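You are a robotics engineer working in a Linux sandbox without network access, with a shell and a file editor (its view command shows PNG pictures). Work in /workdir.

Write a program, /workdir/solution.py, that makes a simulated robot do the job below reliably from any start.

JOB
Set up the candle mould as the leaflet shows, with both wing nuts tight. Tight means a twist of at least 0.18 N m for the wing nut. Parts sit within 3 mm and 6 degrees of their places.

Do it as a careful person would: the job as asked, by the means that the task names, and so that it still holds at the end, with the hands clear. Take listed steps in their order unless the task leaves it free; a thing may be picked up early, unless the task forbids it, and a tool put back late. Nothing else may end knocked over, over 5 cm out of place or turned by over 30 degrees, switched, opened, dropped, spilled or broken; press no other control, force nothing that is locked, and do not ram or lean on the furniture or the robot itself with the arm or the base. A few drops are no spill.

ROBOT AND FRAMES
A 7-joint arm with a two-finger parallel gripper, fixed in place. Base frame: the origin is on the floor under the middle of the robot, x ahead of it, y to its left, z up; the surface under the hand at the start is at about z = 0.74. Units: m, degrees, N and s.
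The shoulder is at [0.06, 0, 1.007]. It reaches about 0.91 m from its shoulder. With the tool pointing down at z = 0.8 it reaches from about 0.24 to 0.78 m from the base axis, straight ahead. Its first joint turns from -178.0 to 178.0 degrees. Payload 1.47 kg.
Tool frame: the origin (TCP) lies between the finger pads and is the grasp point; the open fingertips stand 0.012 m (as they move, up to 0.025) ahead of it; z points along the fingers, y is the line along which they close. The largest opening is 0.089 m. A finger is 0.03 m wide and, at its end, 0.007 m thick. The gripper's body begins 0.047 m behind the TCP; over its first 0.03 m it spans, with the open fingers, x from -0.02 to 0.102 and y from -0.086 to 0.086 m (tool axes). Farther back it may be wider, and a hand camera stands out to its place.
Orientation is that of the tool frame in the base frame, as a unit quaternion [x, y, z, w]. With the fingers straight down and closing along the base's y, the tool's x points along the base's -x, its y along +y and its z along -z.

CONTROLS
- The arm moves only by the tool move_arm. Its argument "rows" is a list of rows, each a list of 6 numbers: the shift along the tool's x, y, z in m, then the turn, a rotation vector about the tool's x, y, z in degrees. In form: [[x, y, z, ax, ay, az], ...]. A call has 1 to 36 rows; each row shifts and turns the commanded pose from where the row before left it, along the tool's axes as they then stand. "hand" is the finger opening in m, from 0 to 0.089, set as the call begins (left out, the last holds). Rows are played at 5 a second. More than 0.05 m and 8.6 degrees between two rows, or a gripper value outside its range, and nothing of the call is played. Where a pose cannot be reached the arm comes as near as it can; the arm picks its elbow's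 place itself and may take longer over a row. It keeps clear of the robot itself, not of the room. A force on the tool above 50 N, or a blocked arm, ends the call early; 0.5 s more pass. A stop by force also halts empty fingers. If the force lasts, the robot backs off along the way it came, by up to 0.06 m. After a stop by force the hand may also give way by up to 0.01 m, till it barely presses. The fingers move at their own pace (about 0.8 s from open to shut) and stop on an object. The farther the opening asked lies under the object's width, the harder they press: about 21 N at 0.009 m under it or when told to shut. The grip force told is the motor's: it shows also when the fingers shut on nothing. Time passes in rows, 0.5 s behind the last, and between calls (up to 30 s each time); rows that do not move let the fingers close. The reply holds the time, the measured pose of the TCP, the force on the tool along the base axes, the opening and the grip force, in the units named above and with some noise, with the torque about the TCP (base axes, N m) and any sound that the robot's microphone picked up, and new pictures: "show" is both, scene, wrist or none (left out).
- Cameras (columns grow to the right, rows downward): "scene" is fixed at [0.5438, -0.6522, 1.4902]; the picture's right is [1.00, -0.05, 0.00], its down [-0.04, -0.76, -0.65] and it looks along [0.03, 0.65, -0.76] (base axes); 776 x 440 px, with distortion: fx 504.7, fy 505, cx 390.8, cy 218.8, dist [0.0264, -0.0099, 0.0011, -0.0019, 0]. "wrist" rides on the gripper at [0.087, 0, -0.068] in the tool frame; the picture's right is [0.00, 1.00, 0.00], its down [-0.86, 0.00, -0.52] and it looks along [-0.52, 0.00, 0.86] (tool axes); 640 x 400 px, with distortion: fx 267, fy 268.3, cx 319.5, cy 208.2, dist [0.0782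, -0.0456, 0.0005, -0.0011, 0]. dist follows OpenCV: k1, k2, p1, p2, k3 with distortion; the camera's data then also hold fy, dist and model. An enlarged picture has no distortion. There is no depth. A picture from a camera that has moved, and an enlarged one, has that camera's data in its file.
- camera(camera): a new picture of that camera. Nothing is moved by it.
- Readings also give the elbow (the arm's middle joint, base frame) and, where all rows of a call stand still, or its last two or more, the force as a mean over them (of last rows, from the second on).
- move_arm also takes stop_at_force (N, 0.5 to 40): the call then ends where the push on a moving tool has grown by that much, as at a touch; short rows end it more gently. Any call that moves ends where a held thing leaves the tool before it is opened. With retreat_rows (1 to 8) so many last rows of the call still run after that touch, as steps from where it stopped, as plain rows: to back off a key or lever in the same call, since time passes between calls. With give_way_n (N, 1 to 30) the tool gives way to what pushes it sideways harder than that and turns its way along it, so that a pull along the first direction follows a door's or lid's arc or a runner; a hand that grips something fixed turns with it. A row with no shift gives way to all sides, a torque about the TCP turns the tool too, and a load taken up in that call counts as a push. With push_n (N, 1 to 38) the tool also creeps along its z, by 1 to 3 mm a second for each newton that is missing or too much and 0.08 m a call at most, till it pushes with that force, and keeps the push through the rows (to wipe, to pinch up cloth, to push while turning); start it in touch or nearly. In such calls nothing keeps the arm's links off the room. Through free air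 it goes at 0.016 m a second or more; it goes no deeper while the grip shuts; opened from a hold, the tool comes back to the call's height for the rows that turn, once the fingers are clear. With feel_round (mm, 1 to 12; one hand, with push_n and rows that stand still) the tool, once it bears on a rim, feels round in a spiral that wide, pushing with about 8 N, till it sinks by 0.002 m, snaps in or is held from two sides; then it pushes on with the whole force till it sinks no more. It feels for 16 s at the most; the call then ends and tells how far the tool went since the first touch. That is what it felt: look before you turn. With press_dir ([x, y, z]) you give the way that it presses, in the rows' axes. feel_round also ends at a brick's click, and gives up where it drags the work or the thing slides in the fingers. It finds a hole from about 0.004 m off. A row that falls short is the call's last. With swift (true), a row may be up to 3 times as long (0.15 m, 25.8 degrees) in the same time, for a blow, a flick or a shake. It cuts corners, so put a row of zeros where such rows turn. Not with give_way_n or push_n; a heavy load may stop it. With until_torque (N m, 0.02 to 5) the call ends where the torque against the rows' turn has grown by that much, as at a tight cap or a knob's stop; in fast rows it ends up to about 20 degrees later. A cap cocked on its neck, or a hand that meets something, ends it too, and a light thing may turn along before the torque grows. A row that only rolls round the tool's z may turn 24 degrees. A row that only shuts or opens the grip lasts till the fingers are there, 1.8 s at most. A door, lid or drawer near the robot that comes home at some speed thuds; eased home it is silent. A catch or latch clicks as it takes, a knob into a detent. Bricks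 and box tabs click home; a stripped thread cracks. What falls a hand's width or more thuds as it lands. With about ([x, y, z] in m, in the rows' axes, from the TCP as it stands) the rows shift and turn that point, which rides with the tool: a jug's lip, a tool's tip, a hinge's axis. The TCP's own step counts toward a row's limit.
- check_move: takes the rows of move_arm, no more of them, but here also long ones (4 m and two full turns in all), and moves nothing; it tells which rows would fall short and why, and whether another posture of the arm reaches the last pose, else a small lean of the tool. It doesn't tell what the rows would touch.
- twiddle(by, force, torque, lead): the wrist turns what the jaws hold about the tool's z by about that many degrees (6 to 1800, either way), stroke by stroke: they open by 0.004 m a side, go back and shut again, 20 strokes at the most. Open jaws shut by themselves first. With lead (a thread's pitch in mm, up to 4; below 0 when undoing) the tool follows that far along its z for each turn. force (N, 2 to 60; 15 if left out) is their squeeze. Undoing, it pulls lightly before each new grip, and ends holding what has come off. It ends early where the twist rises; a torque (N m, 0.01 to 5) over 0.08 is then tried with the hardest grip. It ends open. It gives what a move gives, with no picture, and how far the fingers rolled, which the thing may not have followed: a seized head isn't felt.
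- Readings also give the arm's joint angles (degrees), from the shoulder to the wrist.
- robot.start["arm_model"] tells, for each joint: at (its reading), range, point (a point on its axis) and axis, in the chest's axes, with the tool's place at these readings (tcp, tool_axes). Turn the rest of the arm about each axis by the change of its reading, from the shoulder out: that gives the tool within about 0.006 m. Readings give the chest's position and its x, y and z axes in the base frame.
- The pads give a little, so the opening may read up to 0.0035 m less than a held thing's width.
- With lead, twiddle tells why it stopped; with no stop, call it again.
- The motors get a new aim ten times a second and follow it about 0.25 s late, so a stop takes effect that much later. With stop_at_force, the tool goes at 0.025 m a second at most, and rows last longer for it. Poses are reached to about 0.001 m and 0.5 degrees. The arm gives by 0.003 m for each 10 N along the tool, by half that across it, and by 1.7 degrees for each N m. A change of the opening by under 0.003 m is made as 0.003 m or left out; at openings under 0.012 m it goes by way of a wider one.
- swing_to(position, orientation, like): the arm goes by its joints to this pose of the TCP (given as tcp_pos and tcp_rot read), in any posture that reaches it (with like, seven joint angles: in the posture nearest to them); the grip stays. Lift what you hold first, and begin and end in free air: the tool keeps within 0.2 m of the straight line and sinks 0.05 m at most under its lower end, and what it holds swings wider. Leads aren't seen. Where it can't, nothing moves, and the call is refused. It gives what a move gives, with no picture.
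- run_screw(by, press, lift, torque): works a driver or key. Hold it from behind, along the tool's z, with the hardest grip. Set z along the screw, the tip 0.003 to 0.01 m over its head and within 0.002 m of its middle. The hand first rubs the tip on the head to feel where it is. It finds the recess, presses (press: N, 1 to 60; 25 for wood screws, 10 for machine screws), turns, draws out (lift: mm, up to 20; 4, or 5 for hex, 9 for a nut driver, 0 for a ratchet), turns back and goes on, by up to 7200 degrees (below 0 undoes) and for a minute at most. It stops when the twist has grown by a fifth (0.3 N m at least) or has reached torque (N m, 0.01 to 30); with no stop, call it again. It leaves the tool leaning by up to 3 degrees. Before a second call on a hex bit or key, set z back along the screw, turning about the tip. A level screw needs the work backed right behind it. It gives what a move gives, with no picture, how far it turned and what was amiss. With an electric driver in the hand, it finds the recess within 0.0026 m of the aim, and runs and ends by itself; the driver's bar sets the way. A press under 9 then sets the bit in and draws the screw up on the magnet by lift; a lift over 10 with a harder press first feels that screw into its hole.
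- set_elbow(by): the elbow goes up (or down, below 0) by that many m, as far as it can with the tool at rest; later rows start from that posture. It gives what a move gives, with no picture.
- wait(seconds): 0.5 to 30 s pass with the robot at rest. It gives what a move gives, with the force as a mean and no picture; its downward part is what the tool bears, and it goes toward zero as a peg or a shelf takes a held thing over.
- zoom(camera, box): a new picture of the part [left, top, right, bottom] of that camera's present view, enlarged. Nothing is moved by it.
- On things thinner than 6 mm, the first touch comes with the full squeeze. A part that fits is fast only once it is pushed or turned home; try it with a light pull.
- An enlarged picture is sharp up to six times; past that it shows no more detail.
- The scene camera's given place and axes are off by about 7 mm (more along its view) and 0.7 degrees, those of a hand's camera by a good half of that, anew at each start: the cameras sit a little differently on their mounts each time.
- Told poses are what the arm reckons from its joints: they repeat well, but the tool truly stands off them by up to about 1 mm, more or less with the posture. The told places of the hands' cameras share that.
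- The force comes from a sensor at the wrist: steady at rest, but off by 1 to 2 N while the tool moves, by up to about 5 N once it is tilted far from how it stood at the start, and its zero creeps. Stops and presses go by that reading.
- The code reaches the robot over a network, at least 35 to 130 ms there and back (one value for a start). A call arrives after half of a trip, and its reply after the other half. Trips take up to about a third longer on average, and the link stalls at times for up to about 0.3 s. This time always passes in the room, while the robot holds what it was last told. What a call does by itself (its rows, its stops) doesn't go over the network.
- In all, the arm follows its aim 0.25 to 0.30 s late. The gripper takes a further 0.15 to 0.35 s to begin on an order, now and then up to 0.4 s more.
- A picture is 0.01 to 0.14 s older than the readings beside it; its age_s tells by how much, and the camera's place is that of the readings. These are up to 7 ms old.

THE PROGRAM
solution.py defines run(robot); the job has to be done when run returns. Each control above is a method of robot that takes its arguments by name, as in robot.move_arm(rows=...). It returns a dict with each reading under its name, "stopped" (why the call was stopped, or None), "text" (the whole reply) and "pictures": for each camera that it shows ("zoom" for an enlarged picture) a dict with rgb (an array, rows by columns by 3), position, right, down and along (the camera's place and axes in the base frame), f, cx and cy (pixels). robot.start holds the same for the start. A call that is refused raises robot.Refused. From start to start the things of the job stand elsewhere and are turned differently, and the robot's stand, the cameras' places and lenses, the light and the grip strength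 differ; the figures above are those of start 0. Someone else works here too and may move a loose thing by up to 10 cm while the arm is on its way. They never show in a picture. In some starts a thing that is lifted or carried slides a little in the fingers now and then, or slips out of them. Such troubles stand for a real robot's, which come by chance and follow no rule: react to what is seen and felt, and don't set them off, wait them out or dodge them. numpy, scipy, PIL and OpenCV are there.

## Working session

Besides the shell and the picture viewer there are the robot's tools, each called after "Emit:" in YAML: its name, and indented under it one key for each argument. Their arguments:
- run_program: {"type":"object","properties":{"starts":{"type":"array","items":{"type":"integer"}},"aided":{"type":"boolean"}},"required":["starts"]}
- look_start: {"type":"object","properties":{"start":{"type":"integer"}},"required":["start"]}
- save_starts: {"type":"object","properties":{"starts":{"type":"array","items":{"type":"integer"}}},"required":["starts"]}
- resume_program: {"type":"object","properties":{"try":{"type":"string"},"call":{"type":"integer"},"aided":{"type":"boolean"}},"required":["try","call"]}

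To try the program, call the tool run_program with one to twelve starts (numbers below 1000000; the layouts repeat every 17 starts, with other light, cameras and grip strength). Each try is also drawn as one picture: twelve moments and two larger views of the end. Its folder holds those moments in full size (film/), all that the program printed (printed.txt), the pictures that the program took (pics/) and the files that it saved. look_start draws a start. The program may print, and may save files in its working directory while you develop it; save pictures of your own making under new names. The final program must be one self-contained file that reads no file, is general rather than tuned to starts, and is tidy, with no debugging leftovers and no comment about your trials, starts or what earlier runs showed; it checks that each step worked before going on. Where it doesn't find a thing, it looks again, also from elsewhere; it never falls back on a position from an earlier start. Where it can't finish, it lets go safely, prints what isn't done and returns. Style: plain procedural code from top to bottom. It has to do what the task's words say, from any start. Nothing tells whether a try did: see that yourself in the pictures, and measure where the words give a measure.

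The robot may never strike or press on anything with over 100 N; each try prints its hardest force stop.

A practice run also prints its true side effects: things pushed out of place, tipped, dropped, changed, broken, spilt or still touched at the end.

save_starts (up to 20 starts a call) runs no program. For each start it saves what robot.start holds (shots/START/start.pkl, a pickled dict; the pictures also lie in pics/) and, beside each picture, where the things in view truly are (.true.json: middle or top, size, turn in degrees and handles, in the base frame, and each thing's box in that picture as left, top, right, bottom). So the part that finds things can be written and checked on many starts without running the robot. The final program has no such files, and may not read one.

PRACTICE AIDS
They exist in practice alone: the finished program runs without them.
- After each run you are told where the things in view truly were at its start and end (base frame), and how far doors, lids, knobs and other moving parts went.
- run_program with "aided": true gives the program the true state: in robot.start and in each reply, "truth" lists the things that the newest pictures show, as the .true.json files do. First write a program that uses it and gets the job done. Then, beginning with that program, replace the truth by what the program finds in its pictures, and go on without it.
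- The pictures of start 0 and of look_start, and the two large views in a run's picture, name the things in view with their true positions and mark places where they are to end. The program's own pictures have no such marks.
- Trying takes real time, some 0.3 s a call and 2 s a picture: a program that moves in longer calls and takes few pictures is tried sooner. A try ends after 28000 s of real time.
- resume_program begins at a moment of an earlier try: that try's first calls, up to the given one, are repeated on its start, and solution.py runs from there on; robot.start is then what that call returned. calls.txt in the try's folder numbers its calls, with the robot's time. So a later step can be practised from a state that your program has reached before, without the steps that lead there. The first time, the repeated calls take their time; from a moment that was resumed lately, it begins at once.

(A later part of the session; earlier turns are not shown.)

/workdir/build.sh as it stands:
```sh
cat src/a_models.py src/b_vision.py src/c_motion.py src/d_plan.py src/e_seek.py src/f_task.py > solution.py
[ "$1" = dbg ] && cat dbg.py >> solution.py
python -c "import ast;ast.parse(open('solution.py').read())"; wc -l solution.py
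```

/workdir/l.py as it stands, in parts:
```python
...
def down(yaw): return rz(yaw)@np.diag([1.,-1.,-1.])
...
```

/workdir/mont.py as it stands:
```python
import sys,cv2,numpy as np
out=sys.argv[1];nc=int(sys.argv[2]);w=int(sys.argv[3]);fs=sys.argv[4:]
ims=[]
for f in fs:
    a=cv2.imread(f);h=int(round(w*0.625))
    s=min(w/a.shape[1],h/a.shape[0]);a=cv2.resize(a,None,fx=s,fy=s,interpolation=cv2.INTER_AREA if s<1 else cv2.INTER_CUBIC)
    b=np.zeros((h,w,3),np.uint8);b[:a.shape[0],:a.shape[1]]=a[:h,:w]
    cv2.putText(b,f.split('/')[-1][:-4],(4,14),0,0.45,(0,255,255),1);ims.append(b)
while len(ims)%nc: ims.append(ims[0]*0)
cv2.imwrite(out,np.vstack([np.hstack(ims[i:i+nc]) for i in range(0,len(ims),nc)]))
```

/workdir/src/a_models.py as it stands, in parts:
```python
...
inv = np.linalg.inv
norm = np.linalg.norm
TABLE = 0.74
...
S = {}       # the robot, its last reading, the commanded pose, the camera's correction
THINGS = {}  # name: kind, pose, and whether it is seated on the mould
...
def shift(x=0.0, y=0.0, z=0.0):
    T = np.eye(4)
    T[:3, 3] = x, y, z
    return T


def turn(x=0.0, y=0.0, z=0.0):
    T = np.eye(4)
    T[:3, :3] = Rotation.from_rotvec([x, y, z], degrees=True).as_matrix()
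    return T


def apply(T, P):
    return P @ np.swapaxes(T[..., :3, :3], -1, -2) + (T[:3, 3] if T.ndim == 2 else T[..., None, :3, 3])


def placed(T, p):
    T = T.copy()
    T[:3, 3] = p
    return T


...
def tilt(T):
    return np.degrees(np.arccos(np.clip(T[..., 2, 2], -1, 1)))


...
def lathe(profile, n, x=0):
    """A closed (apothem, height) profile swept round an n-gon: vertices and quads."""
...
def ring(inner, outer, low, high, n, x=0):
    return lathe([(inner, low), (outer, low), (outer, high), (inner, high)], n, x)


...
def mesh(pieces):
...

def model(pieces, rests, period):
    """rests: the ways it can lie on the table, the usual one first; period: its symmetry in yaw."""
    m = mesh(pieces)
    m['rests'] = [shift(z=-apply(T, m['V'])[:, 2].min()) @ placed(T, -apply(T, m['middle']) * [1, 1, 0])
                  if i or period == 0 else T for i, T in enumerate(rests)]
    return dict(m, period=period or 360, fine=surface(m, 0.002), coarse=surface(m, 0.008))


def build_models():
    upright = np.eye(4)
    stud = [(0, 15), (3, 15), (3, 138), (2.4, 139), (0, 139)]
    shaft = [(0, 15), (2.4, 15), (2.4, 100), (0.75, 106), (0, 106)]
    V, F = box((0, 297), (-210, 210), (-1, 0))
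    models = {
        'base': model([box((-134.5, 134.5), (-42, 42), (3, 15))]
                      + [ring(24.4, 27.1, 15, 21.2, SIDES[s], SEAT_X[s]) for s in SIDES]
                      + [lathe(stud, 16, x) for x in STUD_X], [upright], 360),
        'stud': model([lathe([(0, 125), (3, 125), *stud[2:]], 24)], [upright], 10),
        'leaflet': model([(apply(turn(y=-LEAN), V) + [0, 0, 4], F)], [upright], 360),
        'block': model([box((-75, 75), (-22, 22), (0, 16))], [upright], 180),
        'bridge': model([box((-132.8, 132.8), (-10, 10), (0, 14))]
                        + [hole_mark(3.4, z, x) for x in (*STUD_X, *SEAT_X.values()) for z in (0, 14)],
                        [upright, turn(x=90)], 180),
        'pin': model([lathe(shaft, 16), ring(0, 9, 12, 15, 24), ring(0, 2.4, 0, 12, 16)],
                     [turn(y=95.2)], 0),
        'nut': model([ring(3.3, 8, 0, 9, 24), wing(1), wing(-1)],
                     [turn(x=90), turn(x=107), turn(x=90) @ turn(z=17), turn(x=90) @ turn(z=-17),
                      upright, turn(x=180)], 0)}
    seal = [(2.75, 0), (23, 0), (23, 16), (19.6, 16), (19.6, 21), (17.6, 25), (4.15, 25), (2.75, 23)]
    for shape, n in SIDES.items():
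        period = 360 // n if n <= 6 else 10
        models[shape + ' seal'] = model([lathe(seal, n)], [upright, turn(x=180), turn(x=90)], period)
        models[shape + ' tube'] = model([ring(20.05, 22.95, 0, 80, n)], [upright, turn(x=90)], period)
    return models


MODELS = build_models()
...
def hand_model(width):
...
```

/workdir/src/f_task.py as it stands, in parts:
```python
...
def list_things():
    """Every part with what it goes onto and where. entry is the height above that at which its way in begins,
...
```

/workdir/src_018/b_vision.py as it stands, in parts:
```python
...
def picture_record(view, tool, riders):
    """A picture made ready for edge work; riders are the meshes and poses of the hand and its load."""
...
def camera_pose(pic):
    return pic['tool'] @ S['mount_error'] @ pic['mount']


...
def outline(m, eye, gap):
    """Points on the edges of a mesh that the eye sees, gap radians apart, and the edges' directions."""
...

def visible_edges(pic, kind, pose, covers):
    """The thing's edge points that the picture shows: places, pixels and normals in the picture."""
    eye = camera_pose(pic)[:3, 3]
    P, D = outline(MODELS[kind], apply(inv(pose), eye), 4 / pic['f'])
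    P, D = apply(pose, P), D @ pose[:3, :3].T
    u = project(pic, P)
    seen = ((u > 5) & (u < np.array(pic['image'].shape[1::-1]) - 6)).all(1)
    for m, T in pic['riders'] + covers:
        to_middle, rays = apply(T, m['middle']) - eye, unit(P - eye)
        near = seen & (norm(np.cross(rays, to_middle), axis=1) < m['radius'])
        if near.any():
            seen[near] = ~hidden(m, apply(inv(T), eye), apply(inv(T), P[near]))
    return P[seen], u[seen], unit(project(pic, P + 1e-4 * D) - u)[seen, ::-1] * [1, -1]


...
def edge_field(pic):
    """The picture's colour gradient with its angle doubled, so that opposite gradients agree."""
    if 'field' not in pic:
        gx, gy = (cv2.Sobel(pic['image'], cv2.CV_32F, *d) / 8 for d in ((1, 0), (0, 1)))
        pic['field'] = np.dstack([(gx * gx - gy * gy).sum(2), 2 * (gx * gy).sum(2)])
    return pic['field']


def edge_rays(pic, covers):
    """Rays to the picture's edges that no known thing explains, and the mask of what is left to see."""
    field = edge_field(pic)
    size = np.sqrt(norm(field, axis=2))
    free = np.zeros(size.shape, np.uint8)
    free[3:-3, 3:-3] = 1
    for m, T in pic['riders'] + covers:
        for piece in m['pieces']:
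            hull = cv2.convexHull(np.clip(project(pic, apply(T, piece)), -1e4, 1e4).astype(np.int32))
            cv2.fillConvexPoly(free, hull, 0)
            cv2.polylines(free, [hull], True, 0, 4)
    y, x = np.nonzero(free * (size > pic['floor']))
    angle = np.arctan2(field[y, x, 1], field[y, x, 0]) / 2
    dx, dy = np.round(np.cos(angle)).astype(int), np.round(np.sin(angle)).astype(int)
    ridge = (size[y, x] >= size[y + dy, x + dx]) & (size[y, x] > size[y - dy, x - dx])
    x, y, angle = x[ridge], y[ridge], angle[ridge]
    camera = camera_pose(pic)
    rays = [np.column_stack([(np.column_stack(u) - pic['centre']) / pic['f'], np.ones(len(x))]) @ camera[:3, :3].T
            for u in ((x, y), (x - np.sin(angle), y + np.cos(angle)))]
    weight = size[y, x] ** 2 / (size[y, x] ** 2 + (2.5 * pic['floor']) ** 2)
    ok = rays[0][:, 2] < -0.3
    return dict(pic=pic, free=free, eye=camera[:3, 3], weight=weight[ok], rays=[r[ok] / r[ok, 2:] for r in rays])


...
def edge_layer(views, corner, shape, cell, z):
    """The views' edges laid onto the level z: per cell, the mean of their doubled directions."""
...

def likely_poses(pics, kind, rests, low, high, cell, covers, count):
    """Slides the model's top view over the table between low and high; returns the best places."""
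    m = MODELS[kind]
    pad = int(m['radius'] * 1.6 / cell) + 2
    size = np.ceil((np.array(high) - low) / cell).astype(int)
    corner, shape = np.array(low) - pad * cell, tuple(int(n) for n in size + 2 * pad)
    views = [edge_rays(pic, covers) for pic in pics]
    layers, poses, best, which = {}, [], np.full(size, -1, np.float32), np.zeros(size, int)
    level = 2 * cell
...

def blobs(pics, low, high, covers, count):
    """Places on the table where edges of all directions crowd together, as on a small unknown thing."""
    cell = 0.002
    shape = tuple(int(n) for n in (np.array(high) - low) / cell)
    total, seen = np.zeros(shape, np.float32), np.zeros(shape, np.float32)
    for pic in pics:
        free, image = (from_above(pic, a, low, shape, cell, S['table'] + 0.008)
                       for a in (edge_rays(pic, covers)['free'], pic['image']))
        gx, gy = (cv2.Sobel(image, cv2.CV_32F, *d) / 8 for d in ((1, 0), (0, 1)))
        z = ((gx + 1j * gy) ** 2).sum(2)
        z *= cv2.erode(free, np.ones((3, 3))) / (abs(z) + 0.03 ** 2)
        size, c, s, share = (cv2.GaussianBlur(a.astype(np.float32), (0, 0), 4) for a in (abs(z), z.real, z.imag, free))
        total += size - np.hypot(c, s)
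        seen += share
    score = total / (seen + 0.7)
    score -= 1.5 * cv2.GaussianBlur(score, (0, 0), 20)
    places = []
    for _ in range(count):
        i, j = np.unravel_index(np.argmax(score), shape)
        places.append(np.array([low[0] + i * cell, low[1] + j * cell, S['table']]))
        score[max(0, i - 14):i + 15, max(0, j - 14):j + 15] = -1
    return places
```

```bash
cd /workdir && sed -n '/pick round seal/,$p' runs/022_start122/log.txt | cut -c1-210 | head -70; echo; sed -n '/look_over bridge/,$p' runs/022_start123/log.txt | cut -c1-230 | head -70
```

```text
  73  139.7  > pick round seal {'heading': 315.0, 'width': 0.046, 'skew': 0.0, 'cost': 2.908, 'final': 0.0, 'total': 4.148}
  74  146.5    < travel T[ 731.  -486.1  820.1] tilt150.0 yaw-35.2 = None z819.0 err[-1.1 -0.  -0.9] F[1.2, -0.4, 0.2] w0.0616 g0.0 J[-31, 70, -10, 42, 14, 38, -6]
  75  146.5    refresh round seal pic25 share 0.04 d[ 0.6 -0.7 -0. ] r[0.  0.  1.5] T[ 734.  -488.5  740.4] tilt0.0 yaw11.3
  75  146.5    > seek round seal
  76  148.8      < travel T[ 685.7 -453.2  916.6] tilt160.0 yaw-35.9 = None z916.2 err[-0.6  0.2 -0.3] F[0.9, -0.5, -0.1] w0.0616 g0.0 J[-29, 53, -12, 52, 12, 55, -4]
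  77  148.8      < hints [pic26] round seal [ 593.5 -627.8] [ 873.5 -347.8] = [[ 671.4 -545.7  740.4] [ 675.9 -542.7  765.4] [ 667.5 -553.8  740.4]] 
  78  151.1      < travel T[ 627.5 -506.5  851.5] tilt160.0 yaw-41.8 = None z850.9 err[-0.7 -0.2 -0.5] F[0.9, -0.2, 0.2] w0.0616 g0.0 J[-33, 53, -13, 63, 14, 44, -6]
  79  151.1      < inspect round seal [ 671.4 -545.7  740.4] = True pic27 share 0.70 d[-0.   0.   0.1] r[0.1 0.  0.6] T[ 671.4 -545.8  740.4] tilt0.1 yaw1.8
  79  151.1  < pick = False 
  79  151.1  > pick round seal {'heading': 315.0, 'width': 0.046, 'skew': 0.0, 'cost': 2.434, 'final': 0.0, 'total': 3.674}
  80  153.5    < travel T[ 669.2 -543.8  820.2] tilt150.1 yaw-43.2 = None z820.0 err[-1.1  0.6 -0.1] F[1.3, -0.5, 0.3] w0.0616 g0.0 J[-35, 65, -12, 52, 15, 33, -5]
  81  153.5    refresh round seal pic28 share 0.72 d[-0.1 -0.1  0.1] r[0.  0.  0.2] T[ 671.3 -545.9  740.5] tilt0.1 yaw2.0
  81  153.5    refresh round seal pic28 share 0.71 d[ 0.  -0.   0.1] r[ 0.   0.  -0.3] T[ 671.3 -545.9  740.5] tilt0.1 yaw1.7
  83  156.7    < sink 0.0300 6 0.0050 = False z770.3 err[-0.6 -0.2  0.2] F[1.2, 0.0, 0.2] w0.0616 g0.1 J[-36, 71, -11, 49, 15, 30, -5]
  84  158.1    < set_hand 0.0340 = None z770.7 err[-0.7 -0.2  0.6] F[1.2, -0.3, 0.0] w0.0431 g23.9 J[-36, 71, -11, 49, 15, 30, -5]
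  85  160.1  < pick = True 
  85  160.1  > set_down T[ 391.7 -241.   740.4] tilt0.0 yaw69.0
  86  163.8    < travel T[ 388.5 -242.4  795.5] tilt150.2 yaw24.2 = None z795.6 err[0.8 0.9 0.1] F[0.6, -0.9, 0.0] w0.0431 g23.8 J[-81, 6, 37, 146, 56, 28, -118]
  87  163.8    < measure_load pic29 = True pic29 share 0.71 d[-0. -0. -0.] r[-0.  -0.  -0.9] T[ 392.5 -239.8  765.5] tilt0.5 yaw65.0 held [-11.8  -0.1  27.9] vs plan [ 0.5 -0.1  0.6] [-1.   0.1  1.9]
  89  166.8    < sink 0.0400 3 = True z770.7 err[0.3 0.4 0. ] F[0.2, -0.7, 0.8] w0.0431 g24.0 J[-81, 12, 36, 145, 57, 24, -124]
  90  168.4    < set_hand 0.0620 = None z770.7 err[0.3 0.4 0. ] F[0.7, -0.8, 0.3] w0.0616 g0.0 J[-81, 12, 36, 145, 57, 24, -124]
  91  169.8  > pick round seal {'heading': 300.0, 'width': 0.046, 'skew': 0.0, 'cost': 0.562, 'final': 1.0, 'total': 2.216}
  92  173.3    < travel T[ 390.3 -240.8  823.3] tilt175.0 yaw9.0 = None z822.6 err[ 0.6  0.1 -0.6] F[0.3, -0.4, 0.1] w0.0616 g0.1 J[-75, 1, 37, 143, 5, 32, -50]
  93  173.3    refresh round seal pic30 share 0.73 d[ 0.1 -0.   0. ] r[-0.   0.1 -0.8] T[ 392.2 -240.6  740.4] tilt0.1 yaw68.2
  93  173.3    refresh round seal pic30 share 0.72 d[-0. -0.  0.] r[-0.   0.1 -0.7] T[ 392.2 -240.6  740.4] tilt0.1 yaw67.5
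  95  176.4    < sink 0.0300 6 0.0050 = False z772.8 err[ 0.3  0.4 -0.5] F[0.3, -0.4, -0.1] w0.0616 g0.0 J[-72, 11, 33, 144, -6, 22, -42]
  96  178.0    < set_hand 0.0340 = None z773.3 err[0.4 0.2 0. ] F[0.3, -0.5, 1.3] w0.0431 g25.1 J[-72, 11, 33, 144, -6, 23, -42]
  97  180.1  < pick = True 
  97  180.1  > insert round seal T[-68.   0.  15.] tilt0.0 yaw-150.0
  98  180.1    !! stopped in row 21: the held thing left the tool; the commanded pose is now the measured one ['heard: thud', 'stopped in row 21: the held thing left the tool; the commanded pose is now the meas
  98  184.7  PRINT trying again: the round seal slipped out of the fingers
  98  184.7  > seek round seal
 100  186.2    elbow {'by': 0.02883241569939287} [-42.3, 20.8, 47.8, 106.0, -13.0, 57.6, -49.7] [0.1881, -0.0641, 1.268]
 100  186.2    !! None ['out of reach, approached as far as the arm can: row 1']
 101  190.0    < travel T[547.1  16.7 916.6] tilt160.0 yaw2.0 = None z916.4 err[-0.8  0.1 -0.2] F[0.8, -0.6, 0.2] w0.0337 g0.1 J[-43, -6, 45, 138, 9, 26, -6]
 102  190.0    < hints [pic31] round seal [ 466.1 -121.3] [746.1 158.7] = [[677.5 119.3 740.4] [667.1 120.5 765.4] [562.1  92.7 740.4]] 
 103  193.7    < travel T[661.7  96.  862.9] tilt175.0 yaw55.9 = None z862.3 err[-0.4  0.  -0.5] F[0.2, -0.1, -0.3] w0.0337 g0.2 J[-26, 38, 43, 93, -26, 56, -31]
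 104  193.7    < inspect round seal [677.5 119.3 740.4] = False pic32 share 0.49 d[-0.7  0.1  0.5] r[ 0.   2.1 -0.3] T[682.4 137.3 763.8] tilt92.1 yaw88.0
 106  195.4    elbow {'by': 0.031207421598884004} [-7.9, 28.4, 19.6, 91.1, -6.7, 58.6, -43.5] [0.244, -0.0079, 1.241]
 107  199.1    < travel T[639.5 115.  887.9] tilt175.0 yaw11.2 = None z888.5 err[ 0.1 -0.3  0.5] F[0.4, -0.5, -0.2] w0.0337 g0.0 J[0, 24, 11, 99, -5, 51, 3]
 108  199.1    < inspect round seal [667.1 120.5 765.4] = False pic33 share 0.23 d[0.  0.1 0. ] r[ 0.2 -0.1 -0.1] T[684.8 130.8 763.4] tilt90.2 yaw-2.2
 109  202.4    < travel T[504.2  82.  851.5] tilt160.0 yaw10.5 = None z851.0 err[-0.3  0.1 -0.4] F[0.6, -1.1, 0.1] w0.0337 g0.0 J[-1, -1, 12, 148, 1, 13, -1]
 110  202.4    < inspect round seal [562.1  92.7 740.4] = False pic34 share 0.29 d[ 0.2 -0.2  0.1] r[-0.  -0.6 -0.2] T[567.1 103.1 763.5] tilt90.6 yaw-87.9
 111  205.1    < travel T[ 451.5   -0.  1006.3] tilt160.0 yaw0.0 0.0000 = None z1006.1 err[-0.8  0.2 -0.2] F[1.1, -0.6, 0.1] w0.0 g23.1 J[-5, -31, 5, 146, 4, 45, -3]
 113  207.8    < travel T[ 380.7 -224.6 1006.3] tilt160.0 yaw-35.0 0.0000 = None z1006.3 err[-0.3 -0.2 -0. ] F[1.1, -0.4, 0.1] w0.0 g22.0 J[-27, -31, -7, 146, -5, 45, 4]
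 115  210.8    < travel T[ 585.8 -382.  1001.6] tilt155.0 yaw-36.0 0.0000 = None z1001.6 err[-0.2  0.3 -0. ] F[1.0, -0.7, 0.2] w0.0 g22.7 J[-27, 17, -10, 98, 4, 39, -2]
 117  213.7    < travel T[ 695.7 -135.1 1001.6] tilt155.0 yaw-12.0 0.0000 = None z1001.9 err[-0.5  0.2  0.3] F[1.1, -1.0, 0.3] w0.0 g23.1 J[-11, 16, 0, 99, 0, 39, 0]
 119  216.6    < travel T[ 695.7  135.1 1001.6] tilt155.0 yaw12.0 0.0000 = None z1002.1 err[-0.5  0.5  0.4] F[0.7, -0.9, 0.4] w0.0 g22.9 J[3, 16, 9, 99, -4, 39, 2]
 121  219.6    < travel T[ 585.8  382.  1001.6] tilt155.0 yaw36.0 0.0000 = None z1002.4 err[-0.6  0.3  0.7] F[0.3, -0.7, 0.3] w0.0 g22.7 J[18, 17, 19, 98, -9, 39, 6]
 123  222.5    < travel T[ 368.5  241.  1006.3] tilt160.0 yaw38.0 0.0000 = None z1006.4 err[-0.4 -0.5  0. ] F[0.3, -0.6, 0.3] w0.0 g23.1 J[18, -33, 17, 145, 14, 46, -11]
 124  222.5    < hints [pic35 pic36 pic37 pic38] round seal [0.3100 -0.6800] [0.9700 0.7000] = [[555.7 613.2 763.4] [555.8 632.4 763.4] [736.  610.  740.4]] 
 125  228.8    < travel T[518.7 567.4 874.5] tilt160.0 yaw51.0 = None z875.1 err[ 0.1 -0.8  0.5] F[-0.2, -0.6, 0.2] w0.0 g22.4 J[35, 45, 22, 76, -22, 42, 12]
 126  228.8    < inspect round seal [555.7 613.2 763.4] = False pic42 share 0.25 d[ 0.  -0.3 -0.2] r[-1.1  0.   0.1] T[549.8 624.1 763.1] tilt88.9 yaw0.2
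 127  230.7    < travel T[519.4 586.1 874.5] tilt160.0 yaw51.9 = None z875.2 err[-0.1 -0.1  0.6] F[-0.2, -0.5, 0.3] w0.0 g23.1 J[37, 48, 21, 70, -22, 44, 11]
 128  230.7    < inspect round seal [555.8 632.4 763.4] = False pic43 share 0.25 d[-0.   0.3 -0.2] r[ 0.9 -0.   0. ] T[549.7 630.3 763.2] tilt89.1 yaw-179.9
 129  233.4    < travel T[672.4 552.6 832.4] tilt145.0 yaw42.1 = None z833.4 err[ 0.3 -0.6  0.8] F[0.3, -1.2, 0.2] w0.0 g22.4 J[33, 64, 15, 55, -23, 27, 11]
 130  233.4    < inspect round seal [736.  610.  740.4] = False pic44 share 0.23 d[-0.3  0.  -0. ] r[ 0.6 -0.2 -0.1] T[725.3 626.4 765.4] tilt179.4 yaw0.3
 131  239.8    < travel T[608.1 -40.3 916.6] tilt160.0 yaw92.0 = None z917.1 err[-0.3 -0.2  0.4] F[-0.7, -0.4, 0.0] w0.0 g22.9 J[-51, 28, 47, 99, -1, 63, -98]
 132  239.8    < hints [pic45] round seal [ 466.1 -121.3] [746.1 158.7] = [[627.   59.5 765.4] [673.4 120.8 765.4] [664.1  82.7 740.4]] 
 133  239.8    elbow {'by': 0.024444875277741966} [-38.9, 23.9, 32.1, 99.3, 8.1, 64.1, -104.6] [0.2021, -0.079, 1.257]
 134  243.2    < travel T[633.2   0.9 876.5] tilt160.0 yaw96.0 = None z877.1 err[-0.4  0.   0.5] F[-0.5, -1.0, -0.2] w0.0 g22.8 J[-33, 31, 32, 95, 4, 60, -102]
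 135  243.2    < inspect round seal [627.   59.5 765.4] = False pic46 share 0.21 d[-0.1 -0.   0.1] r[ 0.   0.2 -0.1] T[631.8  55.8 763.4] tilt90.2 yaw90.8
 136  245.5    < travel T[684.8  63.  876.5] tilt160.0 yaw101.1 = None z877.4 err[ 0.1 -0.3  0.8] F[-0.8, -0.7, -0.4] w0.0 g22.6 J[-22, 42, 31, 78, -1, 66, -98]
 137  245.5    < inspect round seal [673.4 120.8 765.4] = False pic47 share 0.41 d[0. 0. 0.] r[ 0.  0. -0.] T[677.8 134.9 763.4] tilt90.0 yaw88.0
 138  247.5    < travel T[672.1  24.4 851.5] tilt160.0 yaw97.8 = None z851.8 err[-0.  -0.2  0.3] F[-0.5, -0.2, -0.3] w0.0 g22.7 J[-26, 41, 30, 85, 0, 61, -100]
 139  247.5    < inspect round seal [664.1  82.7 740.4] = False pic48 share 0.48 d[-1.2 -0.   0.9] r[0.  4.  0.4] T[633.6  62.3 764.2] tilt94.0 yaw89.9
 139  247.5  PRINT not finished: the round seal was not found
 139  247.5  PRINT calls 139 pics 49 cpu 34 time 247.5 ['round seal', 'round pin', 'round tube', 'square pin', 'square tube', 'six-sided pin', 'six-sided tube', 'bridge', 'first nut', 'second nut'] [0, 0]

 208  379.3  < look_over bridge = True [0.0005 -0.0000 0.3879]
 208  379.3  > pick second nut {'heading': -90.0, 'width': 0.04, 'skew': 0.0, 'cost': 1.125, 'final': 1.0, 'total': 2.826}
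 210  383.6    < travel T[749.8  74.2 817.7] tilt159.6 yaw94.7 = None z818.2 err[-0.1 -0.6  0.4] F[0.2, 0.1, -0.1] w0.0503 g0.2 J[12, 59, 0, 52, -21, 72, -74]
 211  383.6    refresh second nut pic61 share 0.84 d[ 0.4 -0.1 -0. ] r[0.3 0.3 0.1] T[751.4  61.  748. ] tilt90.1 yaw-175.1
 211  383.6    refresh second nut pic61 share 0.84 d[-0.  0.  0.] r[-0.  -0.1  0. ] T[751.4  61.  748.1] tilt90.1 yaw-175.1
 213  386.9    < sink 0.0260 6 0.0050 = False z771.7 err[-0.5 -0.2 -0.1] F[0.0, 0.2, -0.2] w0.0503 g0.1 J[12, 63, 0, 53, -22, 68, -73]
 214  389.3    < sink 0.0100 2.5000 0.0010 = True z766.6 err[-0.2 -0.1  0. ] F[0.1, 0.0, 0.5] w0.0503 g0.0 J[12, 63, 0, 52, -22, 67, -73]
 215  390.7    < set_hand 0.0280 = None z767.8 err[0.2 0.3 1.2] F[0.1, 0.1, 2.7] w0.0402 g28.3 J[12, 63, 0, 52, -22, 67, -73]
 216  392.7  < pick = True 
 216  392.7  > insert second nut T[119.   0. 131.] tilt0.0 yaw-90.0
 217  397.5    < travel T[604.9 -88.8 924. ] tilt110.1 yaw89.2 = None z923.8 err[ 0.1 -0.2 -0.2] F[0.2, 0.4, -0.2] w0.0402 g27.4 J[-48, 48, 26, 78, 40, 94, -125]
 218  397.5    < measure_load pic62 = True pic62 share 0.81 d[-0.  0. -0.] r[-0.  0. -0.] T[604.5 -68.9 910.6] tilt0.2 yaw-179.9 held [-5.6 -0.4 23.4] vs plan [-0.1 -0.4  0.4] [-0.2 -0.1  0. ]
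 218  397.5    refresh base pic62 share 0.83 d[-0.3  0.1  0. ] r[ 0.  0. -0.] T[604.   50.1 739.9] tilt0.1 yaw-89.8
 218  397.5    < centre_on_stud second nut [pic62] = None pic62 share 0.58 d[ 0.1 -0.1 -0. ] r[-0. -0. -0.] T[604.3 -69.1 739.8] tilt0.1 yaw-89.8
 220  399.1    < measure_load pic63 = True pic63 share 0.80 d[ 0.  0. -0.] r[-0. -0. -0.] T[604.7 -69.2 898.7] tilt0.3 yaw-180.0 held [-5.1 -0.4 23. ] vs plan [ 0.4 -0.4 -0. ] [-0.3 -0.1  0.2]
 220  399.1    refresh base pic63 share 0.83 d[0.  0.1 0. ] r[ 0.  0. -0.] T[604.1  50.  739.9] tilt0.1 yaw-89.8
 220  399.1    < centre_on_stud second nut [pic62 pic63] = None pic63 share 0.57 d[ 0.  -0.3 -0. ] r[ 0. -0. -0.] T[604.4 -69.3 739.8] tilt0.1 yaw-89.8
 222  403.6    < sink 0.0130 4 0.0015 = True z883.4 err[0.  0.3 0. ] F[0.0, 0.5, 0.5] w0.0402 g28.3 J[-48, 52, 25, 78, 39, 92, -128]
 223  405.1    < set_hand 0.0505 = None z883.4 err[0.  0.3 0. ] F[0.3, 0.4, 0.0] w0.0503 g0.1 J[-48, 52, 25, 78, 39, 92, -128]
 225  406.5  refresh base pic64 share 0.86 d[ 0.1 -0.1  0.2] r[ 0.  0. -0.] T[604.2  49.6 740. ] tilt0.1 yaw-89.9
 225  406.5  refresh second nut pic64 share 0.78 d[-0.  -0.1  0.1] r[-0.8  0.5  0.2] T[604.7 -69.5 871.1] tilt1.0 yaw-179.7
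 225  406.5  refresh second nut pic64 share 0.76 d[-0.  0. -0.] r[-0.1  0.1  0.1] T[604.7 -69.5 871.1] tilt1.1 yaw-179.6
 225  406.5  < look_over second nut = True [0.0000 0.0001 1.0835]
 225  406.5  > pick first nut {'heading': -90.0, 'width': 0.04, 'skew': 0.0, 'cost': 3.725, 'final': 1.0, 'total': 5.283}
 227  418.7    < travel T[ 664.5 -226.7  818.4] tilt150.0 yaw154.2 = None z818.1 err[-0.3 -0.3 -0.3] F[0.1, 0.2, -0.4] w0.0503 g0.1 J[7, 35, -25, 110, 42, 9, 155]
 228  418.7    refresh first nut pic65 share 0.83 d[0.3 0.1 0.1] r[ 0.6 -0.6  1. ] T[ 678.2 -233.3  748.1] tilt90.2 yaw-115.1
 228  418.7    refresh first nut pic65 share 0.85 d[-0.1  0.   0.1] r[ 0.7 -0.1  0. ] T[ 678.1 -233.3  748.2] tilt90.0 yaw-115.1
 230  421.7    < sink 0.0260 6 0.0050 = False z771.6 err[ 0.5 -0.2 -1. ] F[0.1, 0.5, 0.1] w0.0503 g0.0 J[-1, 40, -14, 108, 48, 4, 147]
 231  423.9    < sink 0.0100 2.5000 0.0010 = True z767.8 err[ 0.  -0.4  0. ] F[0.2, 0.2, 0.3] w0.0503 g0.1 J[-2, 40, -14, 108, 48, 4, 146]
 232  425.5    < set_hand 0.0280 = None z769.2 err[ 0.1 -0.7  1.4] F[-0.5, -0.5, 2.2] w0.0402 g28.5 J[-2, 40, -14, 108, 48, 3, 146]
 233  427.5  < pick = True 
 233  427.5  > insert first nut T[-119.    0.  131.] tilt0.0 yaw105.0
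 234  427.5    !! None ['out of reach, approached as far as the arm can: row 12 (row 12: joint 7 at its end (1 is at the shoulder); short by 0.01 m and 5.0 degrees)']
 234  431.4  PRINT trying again: the arm was stopped on its way: out of reach, approached as far as the arm can
 234  431.4  > put_aside
 234  431.4    > set_down T[ 496.8 -263.5  748. ] tilt90.0 yaw150.0
 235  431.4      elbow {'by': 0.20501121301765335} [48.8, 76.3, -98.4, 101.8, 84.9, 69.9, 175.6] [0.2849, 0.179, 1.084]
 235  431.4      !! None ['out of reach, approached as far as the arm can: row 1']
 236  432.6      !! None ['out of reach, approached as far as the arm can: row 1 (row 1: joint 7 at its end (1 is at the shoulder); short by 0.021 m and 6.0 degrees)']
 236  434.1  PRINT trying again: the arm was stopped on its way: out of reach, approached as far as the arm can
 236  434.1  > put_aside
 236  434.1    > set_down T[ 496.8 -263.5  748. ] tilt90.0 yaw150.0
 237  434.1      elbow {'by': 0.2268762511235891} [48.0, 81.8, -102.2, 102.1, 89.7, 74.9, 175.3] [0.2912, 0.1799, 1.0599]
 237  434.1      !! None ['out of reach, approached as far as the arm can: row 1']
 238  435.2      !! None ['out of reach, approached as far as the arm can: row 1 (row 1: joint 7 at its end (1 is at the shoulder); short by 0.022 m and 7.0 degrees)']
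 238  436.0  PRINT trying again: the arm was stopped on its way: out of reach, approached as far as the arm can
 238  436.0  > put_aside
 238  436.0    > set_down T[ 496.8 -263.5  748. ] tilt90.0 yaw150.0
 239  436.0      elbow {'by': 0.22109436482156086} [48.5, 79.4, -100.5, 102.1, 87.7, 72.6, 175.4] [0.2881, 0.1797, 1.0701]
 239  436.0      !! None ['out of reach, approached as far as the arm can: row 1']
 240  437.1      !! None ['out of reach, approached as far as the arm can: row 1 (row 1: joint 7 at its end (1 is at the shoulder); short by 0.023 m and 7.0 degrees)']
 240  437.9  PRINT trying again: the arm was stopped on its way: out of reach, approached as far as the arm can
 240  437.9  > put_aside
 240  437.9    > set_down T[ 496.8 -263.5  748. ] tilt90.0 yaw150.0
 241  437.9      elbow {'by': 0.2111044784801681} [48.4, 79.5, -100.5, 102.1, 87.7, 72.6, 175.4] [0.2888, 0.1799, 1.0699]
 241  437.9      !! None ['out of reach, approached as far as the arm can: row 1']
 242  439.0      !! None ['out of reach, approached as far as the arm can: row 1 (row 1: joint 7 at its end (1 is at the shoulder); short by 0.022 m and 7.0 degrees)']
 242  439.8  PRINT trying again: the arm was stopped on its way: out of reach, approached as far as the arm can
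 242  439.8  > put_aside
 242  439.8    > set_down T[ 496.8 -263.5  748. ] tilt90.0 yaw150.0
 243  439.8      elbow {'by': 0.2111044784801681} [48.4, 79.5, -100.5, 102.1, 87.7, 72.6, 175.4] [0.2888, 0.1799, 1.0699]
 243  439.8      !! None ['out of reach, approached as far as the arm can: row 1']
 244  440.9      !! None ['out of reach, approached as far as the arm can: row 1 (row 1: joint 7 at its end (1 is at the shoulder); short by 0.022 m and 7.0 degrees)']
 244  441.7  PRINT trying again: the arm was stopped on its way: out of reach, approached as far as the arm can
 244  441.7  > put_aside
 244  441.7    > set_down T[ 496.8 -263.5  748. ] tilt90.0 yaw150.0
 245  441.7      elbow {'by': 0.2111044784801681} [48.4, 79.5, -100.5, 102.1, 87.7, 72.6, 175.4] [0.2888, 0.1799, 1.0699]
 245  441.7      !! None ['out of reach, approached as far as the arm can: row 1']
 246  442.8      !! None ['out of reach, approached as far as the arm can: row 1 (row 1: joint 7 at its end (1 is at the shoulder); short by 0.022 m and 7.0 degrees)']
 246  443.6  PRINT trying again: the arm was stopped on its way: out of reach, approached as far as the arm can
```

```bash
cd /workdir && python mont.py m.png 3 520 runs/022_start121/v/079.jpg runs/022_start121/v/080.jpg runs/022_start121/v/081.jpg runs/022_start121/v/085.jpg runs/022_start122/v/031.jpg runs/022_start122/v/047.jpg; cat res.py; ls runs/022_start121; cat runs/022_start121/calls.txt | sed -n '266,272p' | cut -c1-300
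```

```text
import sys,pickle,base64,zlib,subprocess
run,n,exp=sys.argv[1:4]
P=pickle.load(open(f'runs/{run}/pics.pkl','rb'));p=P[int(n)];v=P[0]['view']
st=dict(things=p['things'],mount=p['mount'],table=p['table'],held=p['held'],view={k:x for k,x in v.items() if k!='rgb'},tool=P[0]['tool'])
subprocess.run('sh build.sh',shell=True)
s=open('solution.py').read()+f'''
import pickle,base64,zlib
_st=pickle.loads(zlib.decompress(base64.b64decode({base64.b64encode(zlib.compress(pickle.dumps(st)))!r})))
def run(robot):
    list_things()
    for k,t in _st['things'].items(): THINGS[k].update({{a:b for a,b in t.items() if a in ('pose','last','on','done')}})
    S.update(robot=robot,held=_st['held'],table=_st['table'],mount_error=_st['mount']);keep(robot.start);S['aim']=S['tool']
    S['lens']=picture_record(dict(_st['view'],rgb=np.zeros((400,640,3),np.uint8)),_st['tool'],[])
    experiment()
'''+open(exp).read()+open('dbg.py').read()
open('solution.py','w').write(s)
calls.txt
film
film.png
log.txt
pics
pics.pkl
printed.txt
solution.py
v
266 488.6 s move_arm
267 490.6 s move_arm
268 494.5 s move_arm
269 498.6 s move_arm
270 498.8 s zoom
271 500.8 s move_arm
272 500.9 s zoom
```

View /workdir/m.png

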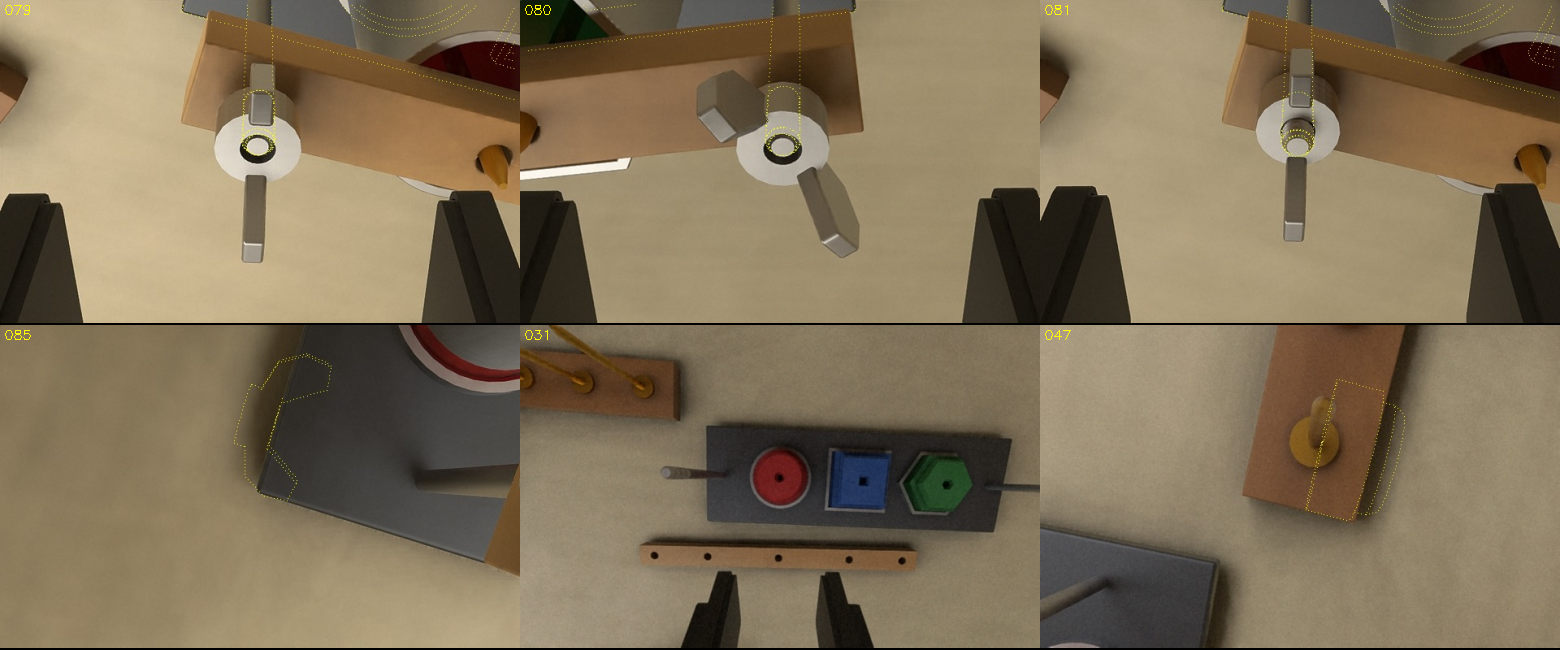

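```bash
cd /workdir && cp -r src src_022
cat tv.py t3.py t6.py
```

```text
import pickle,sys,time
exec(open('src/a_models.py').read()+open('src/b_vision.py').read())
np.set_printoptions(suppress=True,precision=3,linewidth=200)
def load(s):
    P=pickle.load(open(f'data/{s}.pkl','rb'));T=P[-1];pics=[]
    for c in P[:-1]:
        tool=np.eye(4);tool[:3,3]=c['tool'][0];tool[:3,:3]=c['tool'][1]
        p=picture_record(c,tool,[(hand_model(c['w']),tool)]);p['rgb']=c['rgb'];pics.append(p)
    S['mount_error']=np.eye(4);S['table']=TABLE;THINGS.clear()
    return pics[:7],pics[7:],T
def overlay(pics,items,out,nc=3,covers=[]):
    ims=[]
    for p in pics:
        a=p['rgb'][:,:,::-1].copy()
        for kind,pose in items:
            for u in visible_edges(p,kind,pose,covers)[1]: a[int(round(u[1])),int(round(u[0]))]=(0,255,255)
        ims.append(a)
    while len(ims)%nc: ims.append(ims[0]*0)
    cv2.imwrite(out,np.vstack([np.hstack(ims[i:i+nc]) for i in range(0,len(ims),nc)]))
def yaw(T): return np.degrees(np.arctan2(T[1,0],T[0,0]))
LOW,HIGH=(0.31,-0.68),(0.97,0.70)
exec(open('tv.py').read())
cal=pickle.load(open('cal.pkl','rb'))
def cands(pics,kind,rests,cell,n):
    cov=covering()
    out=[]
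    for sc,pose in likely_poses(pics,kind,rests,LOW,HIGH,cell,cov,n):
        P,q=fit(pics,kind,pose,ON_TABLE,0.005,cov)
        out.append((q,float(sc),P))
    return sorted(out,key=lambda r:-r[0])
def tn(k): return {'leaflet':'leaflet','block':'pin block','bridge':'wick bridge','nut':'wing nut'}.get(k,k.replace('tube','mould tube'))
for s in map(int,sys.argv[1:]):
    sv,bv,T=load(s);base,S['mount_error']=cal[s]
    THINGS['base']=dict(kind='base',pose=base)
    t0=time.time();line=[]
    for name in ['leaflet','block','bridge']+[f'{a} {b}' for b in('tube','seal') for a in ('square','six-sided','round')]+['nut 1','nut 2']:
        kind='nut' if 'nut' in name else name
        c=cands(sv,kind,MODELS[kind]['rests'][:1],0.004 if kind=='leaflet' else 0.002,4)
        q,sc,P=c[0];THINGS[name]=dict(kind=kind,pose=P)
        mid=apply(P,MODELS[kind]['middle']) if kind!='leaflet' else apply(P,np.array([0.096,0,0]))
        e=min(norm(mid[:2]-t['centre'][:2]) for t in T if t['name']==tn(kind))
        other=[x for x in c if norm(x[2][:3,3]-P[:3,3])>0.02]
        line.append(f"{name[:2]}{name[-2:]} {q:.2f}/{sc:.2f}"+(f"({other[0][0]:.2f}/{other[0][1]:.2f})" if other else '')+f" {e*1e3:.0f}"+('!!!' if e>0.004 else ''))
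        if kind=='block':
            for i in (-1,0,1): THINGS[f'pin {i}']=dict(kind='pin',pose=P@shift(0.05*i,0,0.004))
    print(s,round(time.time()-t0),' | '.join(line),flush=True)
    pickle.dump(THINGS,open(f'data/{s}.things','wb'))
exec(open('tv.py').read());exec(open('src/c_motion.py').read()+open('src/d_plan.py').read())
def setup(s):
    TH=pickle.load(open(f'data/{s}.things','rb'));T=pickle.load(open(f'data/{s}.pkl','rb'))[-1]
    THINGS.clear();THINGS.update(TH);S['table']=TABLE
    for k,t in zip(('nut 1','nut 2'),[t for t in T if 'nut' in t['name']]): THINGS[k]['pose']=shift(*t['centre'][:2],TABLE)@turn(z=t['yaw'])@MODELS['nut']['rests'][0]
    for k,t in THINGS.items():
        t['on']='block' if 'pin' in k else None;t['last']=t['pose']
        t['pose'][2,3]+=0 if 'nut' in k else (0.744 if 'pin' in k else 0.74)-t['pose'][2,3]
    for i,sh in enumerate(SIDES):
        THINGS[sh+' seal'].update(onto='base',at=shift(SEAT_X[sh]/1000,0,.015))
        THINGS[f'pin {i-1}'].update(onto=sh+' seal',at=shift(z=.013))
        THINGS[sh+' tube'].update(onto=sh+' seal',at=shift(z=.016))
    THINGS['bridge'].update(onto='base',at=shift(z=.111))
    for i in (0,1): THINGS[f'nut {i+1}'].update(onto='base',at=shift(STUD_X[i]/1000,0,.131))
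for s in map(int,sys.argv[1:]):
    setup(s);t0=time.time();line=[]
    for step in ('seal','pin','tube','bridge','nut'):
        todo=[k for k in THINGS if step in k]
        n=0
        while todo and n<8:
            n+=1
            pl={k:plan_for(k) for k in todo}
            k=min(todo,key=lambda k:pl[k]['cost'] if pl[k] else 999);p=pl[k]
            if p is None: line.append(f'{k} NONE!!!');THINGS[k]['pose']=THINGS[THINGS[k]['onto']]['pose']@THINGS[k]['at'];todo.remove(k);continue
            tool=THINGS[k]['pose']@p['pose']
            txt=f"{k[:2]}{k[-2:]} {p['cost']:.1f}/{p['total']:.1f} L{180-tilt(tool):.0f}"+(' c' if p['width']>.047 else '')
            if p['final']: THINGS[k]['pose']=THINGS[THINGS[k]['onto']]['pose']@p['seat'];todo.remove(k)
            else: THINGS[k]['pose']=p['spot'];txt+=' MOVE'
            if p['total']>5.5 or not p['final']: line.append(txt)
    print(s%17,round(time.time()-t0),' | '.join(line),flush=True)
```

```bash
cd /workdir && python - <<'EOF'
import re
p='src/a_models.py'; s=open(p).read()
s=s.replace('''def model(pieces, rests, period):
    """rests: the ways it can lie on the table, the usual one first; period: its symmetry in yaw."""
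    m = mesh(pieces)
    m['rests'] = [shift(z=-apply(T, m['V'])[:, 2].min()) @ placed(T, -apply(T, m['middle']) * [1, 1, 0])
                  if i or period == 0 else T for i, T in enumerate(rests)]
''','''def spread(tilts, spins):
    return [turn(x=a) @ turn(z=b) for a in tilts for b in spins]


def model(pieces, rests, period, leans=()):
    """rests: the ways it lies on the table, the usual one first; period: its symmetry in yaw;
    leans: samples of the ways it may lie on other things."""
    m = mesh(pieces)
    m['rests'] = [shift(z=-apply(T, m['V'])[:, 2].min()) @ placed(T, -apply(T, m['middle']) * [1, 1, 0])
                  if i or period == 0 else T for i, T in enumerate(rests)]
    m['leans'] = [placed(T, -apply(T, m['middle'])) for T in leans]
''')
s=s.replace('''                        [upright, turn(x=90)], 180),
''','''                        [upright, turn(x=90)], 180,
                        [turn(y=a) @ turn(x=b) for a in range(0, 33, 4) for b in range(0, 180, 30)]),
''')
s=s.replace('''                     [turn(y=95.2)], 0),
''','''                     [turn(y=95.2)], 0, spread(range(0, 121, 8), [0])),
''')
s=s.replace('''                      upright, turn(x=180)], 0)}''','''                      upright, turn(x=180)], 0, spread(range(0, 181, 18), range(0, 180, 18)))}''')
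s=s.replace('''        models[shape + ' seal'] = model([lathe(seal, n)], [upright, turn(x=180), turn(x=90)], period)
        models[shape + ' tube'] = model([ring(20.05, 22.95, 0, 80, n)], [upright, turn(x=90)], period)
''','''        models[shape + ' seal'] = model([lathe(seal, n)], [upright, turn(x=180), turn(x=90)], period,
                                        spread(range(0, 181, 15), range(0, period, 15)))
        models[shape + ' tube'] = model([ring(20.05, 22.95, 0, 80, n)], [upright, turn(x=90)], period,
                                        spread(range(0, 91, 10), range(0, period, 15)))
''')
open(p,'w').write(s)

p='src/b_vision.py'; s=open(p).read()
a=s.index('def edge_rays'); b=s.index('def edge_rays')
s=s[:a]+'''def unexplained(pic, covers):
    """The picture without the edges of the known things."""
    known = np.zeros(pic['image'].shape[:2], np.uint8)
    for m, T in covers:
        P, u, _ = visible_edges(pic, m, T, covers)
        for point, pixel in zip(P, u.round().astype(int).tolist()):
            cv2.circle(known, pixel, int(2.5 + 0.0007 * pic['f'] / norm(point - pic['tool'][:3, 3])), 1, -1)
    return dict(pic, field=edge_field(pic) * (1 - known[..., None]))


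'''+s[b:]
s=s.replace('''def visible_edges(pic, kind, pose, covers):''','''def visible_edges(pic, model, pose, covers):''')
s=s.replace('''P, D = outline(MODELS[kind], apply(inv(pose), eye), 4 / pic['f'])''','''P, D = outline(model, apply(inv(pose), eye), 4 / pic['f'])''')
s=s.replace('visible_edges(pic, kind, pose, covers)','visible_edges(pic, MODELS[kind], pose, covers)')
s=s.replace('''        for point, pixel in zip(P, u.round().astype(int).tolist()):
            cv2.circle(known, pixel, int(2.5 + 0.0007 * pic['f'] / norm(point - pic['tool'][:3, 3])), 1, -1)
''','''        for distance, pixel in zip(norm(P - camera_pose(pic)[:3, 3], axis=1), u.round().astype(int).tolist()):
            cv2.circle(known, pixel, int(2.8 + 0.0007 * pic['f'] / distance), 1, -1)
''')
a=s.index('def likely_poses'); b=s.index('def blobs')
s=s[:a]+'''def top_views(m, rests, cell):
    """The model's edges as seen from above, for each rest and yaw: the pose, edge points and directions in twelfths."""
    for rest in rests:
        P, D = outline(m, apply(inv(rest), np.array([0.0007, 0.0011, 10])), max(0.002, m['radius'] / 14) / 10)
        P, D = apply(rest, P), D @ rest[:3, :3].T
        P, heading = P[P[:, 2] < 0.1], np.degrees(np.arctan2(D[:, 1], D[:, 0]))[P[:, 2] < 0.1]
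        period = m['period'] if abs(rest[2, 2]) > 0.999 else 360
        step = min(15, np.degrees(2 * cell / norm(P[:, :2], axis=1).max()))
        for yaw in np.linspace(0, period, int(np.ceil(period / step)), endpoint=False):
            yield turn(z=yaw) @ rest, apply(turn(z=yaw), P), np.round((heading + yaw) / 15).astype(int) % 12


def likely_poses(pics, kind, rests, low, high, cell, covers, count):
    """Slides the model's top views through the box from low to high; returns a spread of the best poses."""
    m, step = MODELS[kind], np.array([cell, cell, 2 * cell])
    templates = [(pose, np.round(P / step).astype(int), D) for pose, P, D in top_views(m, rests, cell)]
    cells = np.vstack([t[1] for t in templates])
    first, size = cells.min(0), np.maximum(1, np.ceil((np.array(high) - low) / step)).astype(int)
    corner, shape = low + first * step, tuple(int(n) for n in size + np.ptp(cells, axis=0))
    views, doubled = [edge_rays(pic, covers) for pic in pics], np.radians(30 * np.arange(12))
    match = np.zeros((12, shape[2], *shape[:2]), np.int16)
    for k in np.unique(np.unique(cells[:, 2] - first[2])[:, None] + np.arange(size[2])):
        layer = edge_layer(views, corner[:2], shape[:2], cell, corner[2] + k * step[2])
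        match[:, k] = 64 * np.tensordot(np.float32([np.cos(doubled), np.sin(doubled)]).T, layer, 1)
    poses, scores, apart = [], [], max(2, int(0.01 / cell))
    for pose, cells, directions in templates:
        score = np.zeros(size[[2, 0, 1]], np.int16)
        for (i, j, k), d in zip((cells - first).tolist(), directions.tolist()):
            score += match[d, k:k + size[2], i:i + size[0], j:j + size[1]]
        for _ in range(3):
            k, i, j = np.unravel_index(np.argmax(score), score.shape)
            poses.append(placed(pose, pose[:3, 3] + low + step * (i, j, k)))
            scores.append(max(1, score[k, i, j]) / len(cells))
            score[:, max(0, i - apart):i + apart + 1, max(0, j - apart):j + apart + 1] = 0
    marks = apply(np.array(poses), np.vstack([m['middle'], m['V'].min(0), m['V'].max(0)]))
    found, scores = [], np.array(scores)
    for _ in range(count):
        best = np.argmax(scores)
        found.append(poses[best])
        distance = norm(marks - marks[best], axis=2)
        scores *= np.where(distance[:, 0] < 0.012, 0.8, 1) * (distance.max(1) > 3 * cell)
    return found


'''+s[b:]
s=s.replace('''    shape = tuple(int(n) for n in (np.array(high) - low) / cell)
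    total, seen''','''    shape = tuple(int(n) for n in (np.array(high) - low)[:2] / cell)
    total, seen''')
open(p,'w').write(s)
EOF
cat > tv.py <<'EOF'
import pickle,sys,time
exec(''.join(open(f'src/{n}.py').read() for n in 'a_models b_vision c_motion d_plan e_seek f_task'.split()))
np.set_printoptions(suppress=True,precision=3,linewidth=200)
def load(s):
    P=pickle.load(open(f'data/{s}.pkl','rb'));T=P[-1];pics=[]
    for c in P[:-1]:
        tool=np.eye(4);tool[:3,3]=c['tool'][0];tool[:3,:3]=c['tool'][1]
        p=picture_record(c,tool,[(hand_model(c['w']),tool)]);p['rgb']=c['rgb'];pics.append(p)
    S['mount_error']=np.eye(4);S['table']=TABLE;THINGS.clear()
    return pics[:7],pics[7:],T
_runs={}
def runpic(run,n,state=True):
    if run not in _runs: _runs[run]=pickle.load(open(f'runs/{run}/pics.pkl','rb'))
    c=_runs[run][n];v=dict(c['view']);v['rgb']=cv2.imdecode(v['rgb'],1)
    if state:
        list_things()
        for k,t in c['things'].items(): THINGS[k].update(t)
        S.update(mount_error=c['mount'],table=c['table'],held=c['held'],width=c['width'],tool=c['tool'],aim=c['tool'])
    r=[(hand_model(c['width']),c['tool'])]
    if c['held']: r.append((MODELS[c['things'][c['held']['name']]['kind']],c['tool']@c['held']['pose']))
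    p=picture_record(v,c['tool'],r);p['rgb']=v['rgb'];p['truth']=c.get('truth');return p
def overlay(pics,items,out,nc=3,covers=[]):
    ims=[]
    for p in pics:
        a=p['rgb'][:,:,::-1].copy()
        for kind,pose in items:
            for u in visible_edges(p,MODELS[kind],pose,covers)[1]: a[int(round(u[1])),int(round(u[0]))]=(0,255,255)
        ims.append(a)
    while len(ims)%nc: ims.append(ims[0]*0)
    cv2.imwrite(out,np.vstack([np.hstack(ims[i:i+nc]) for i in range(0,len(ims),nc)]))
def yaw(T): return np.degrees(np.arctan2(T[1,0],T[0,0]))
def fmt(a): return f"T{(a[:3,3]*1e3).round(1)} tilt{tilt(a):.1f} yaw{yaw(a):.1f}"
EOF
```

```text
(no output)
```

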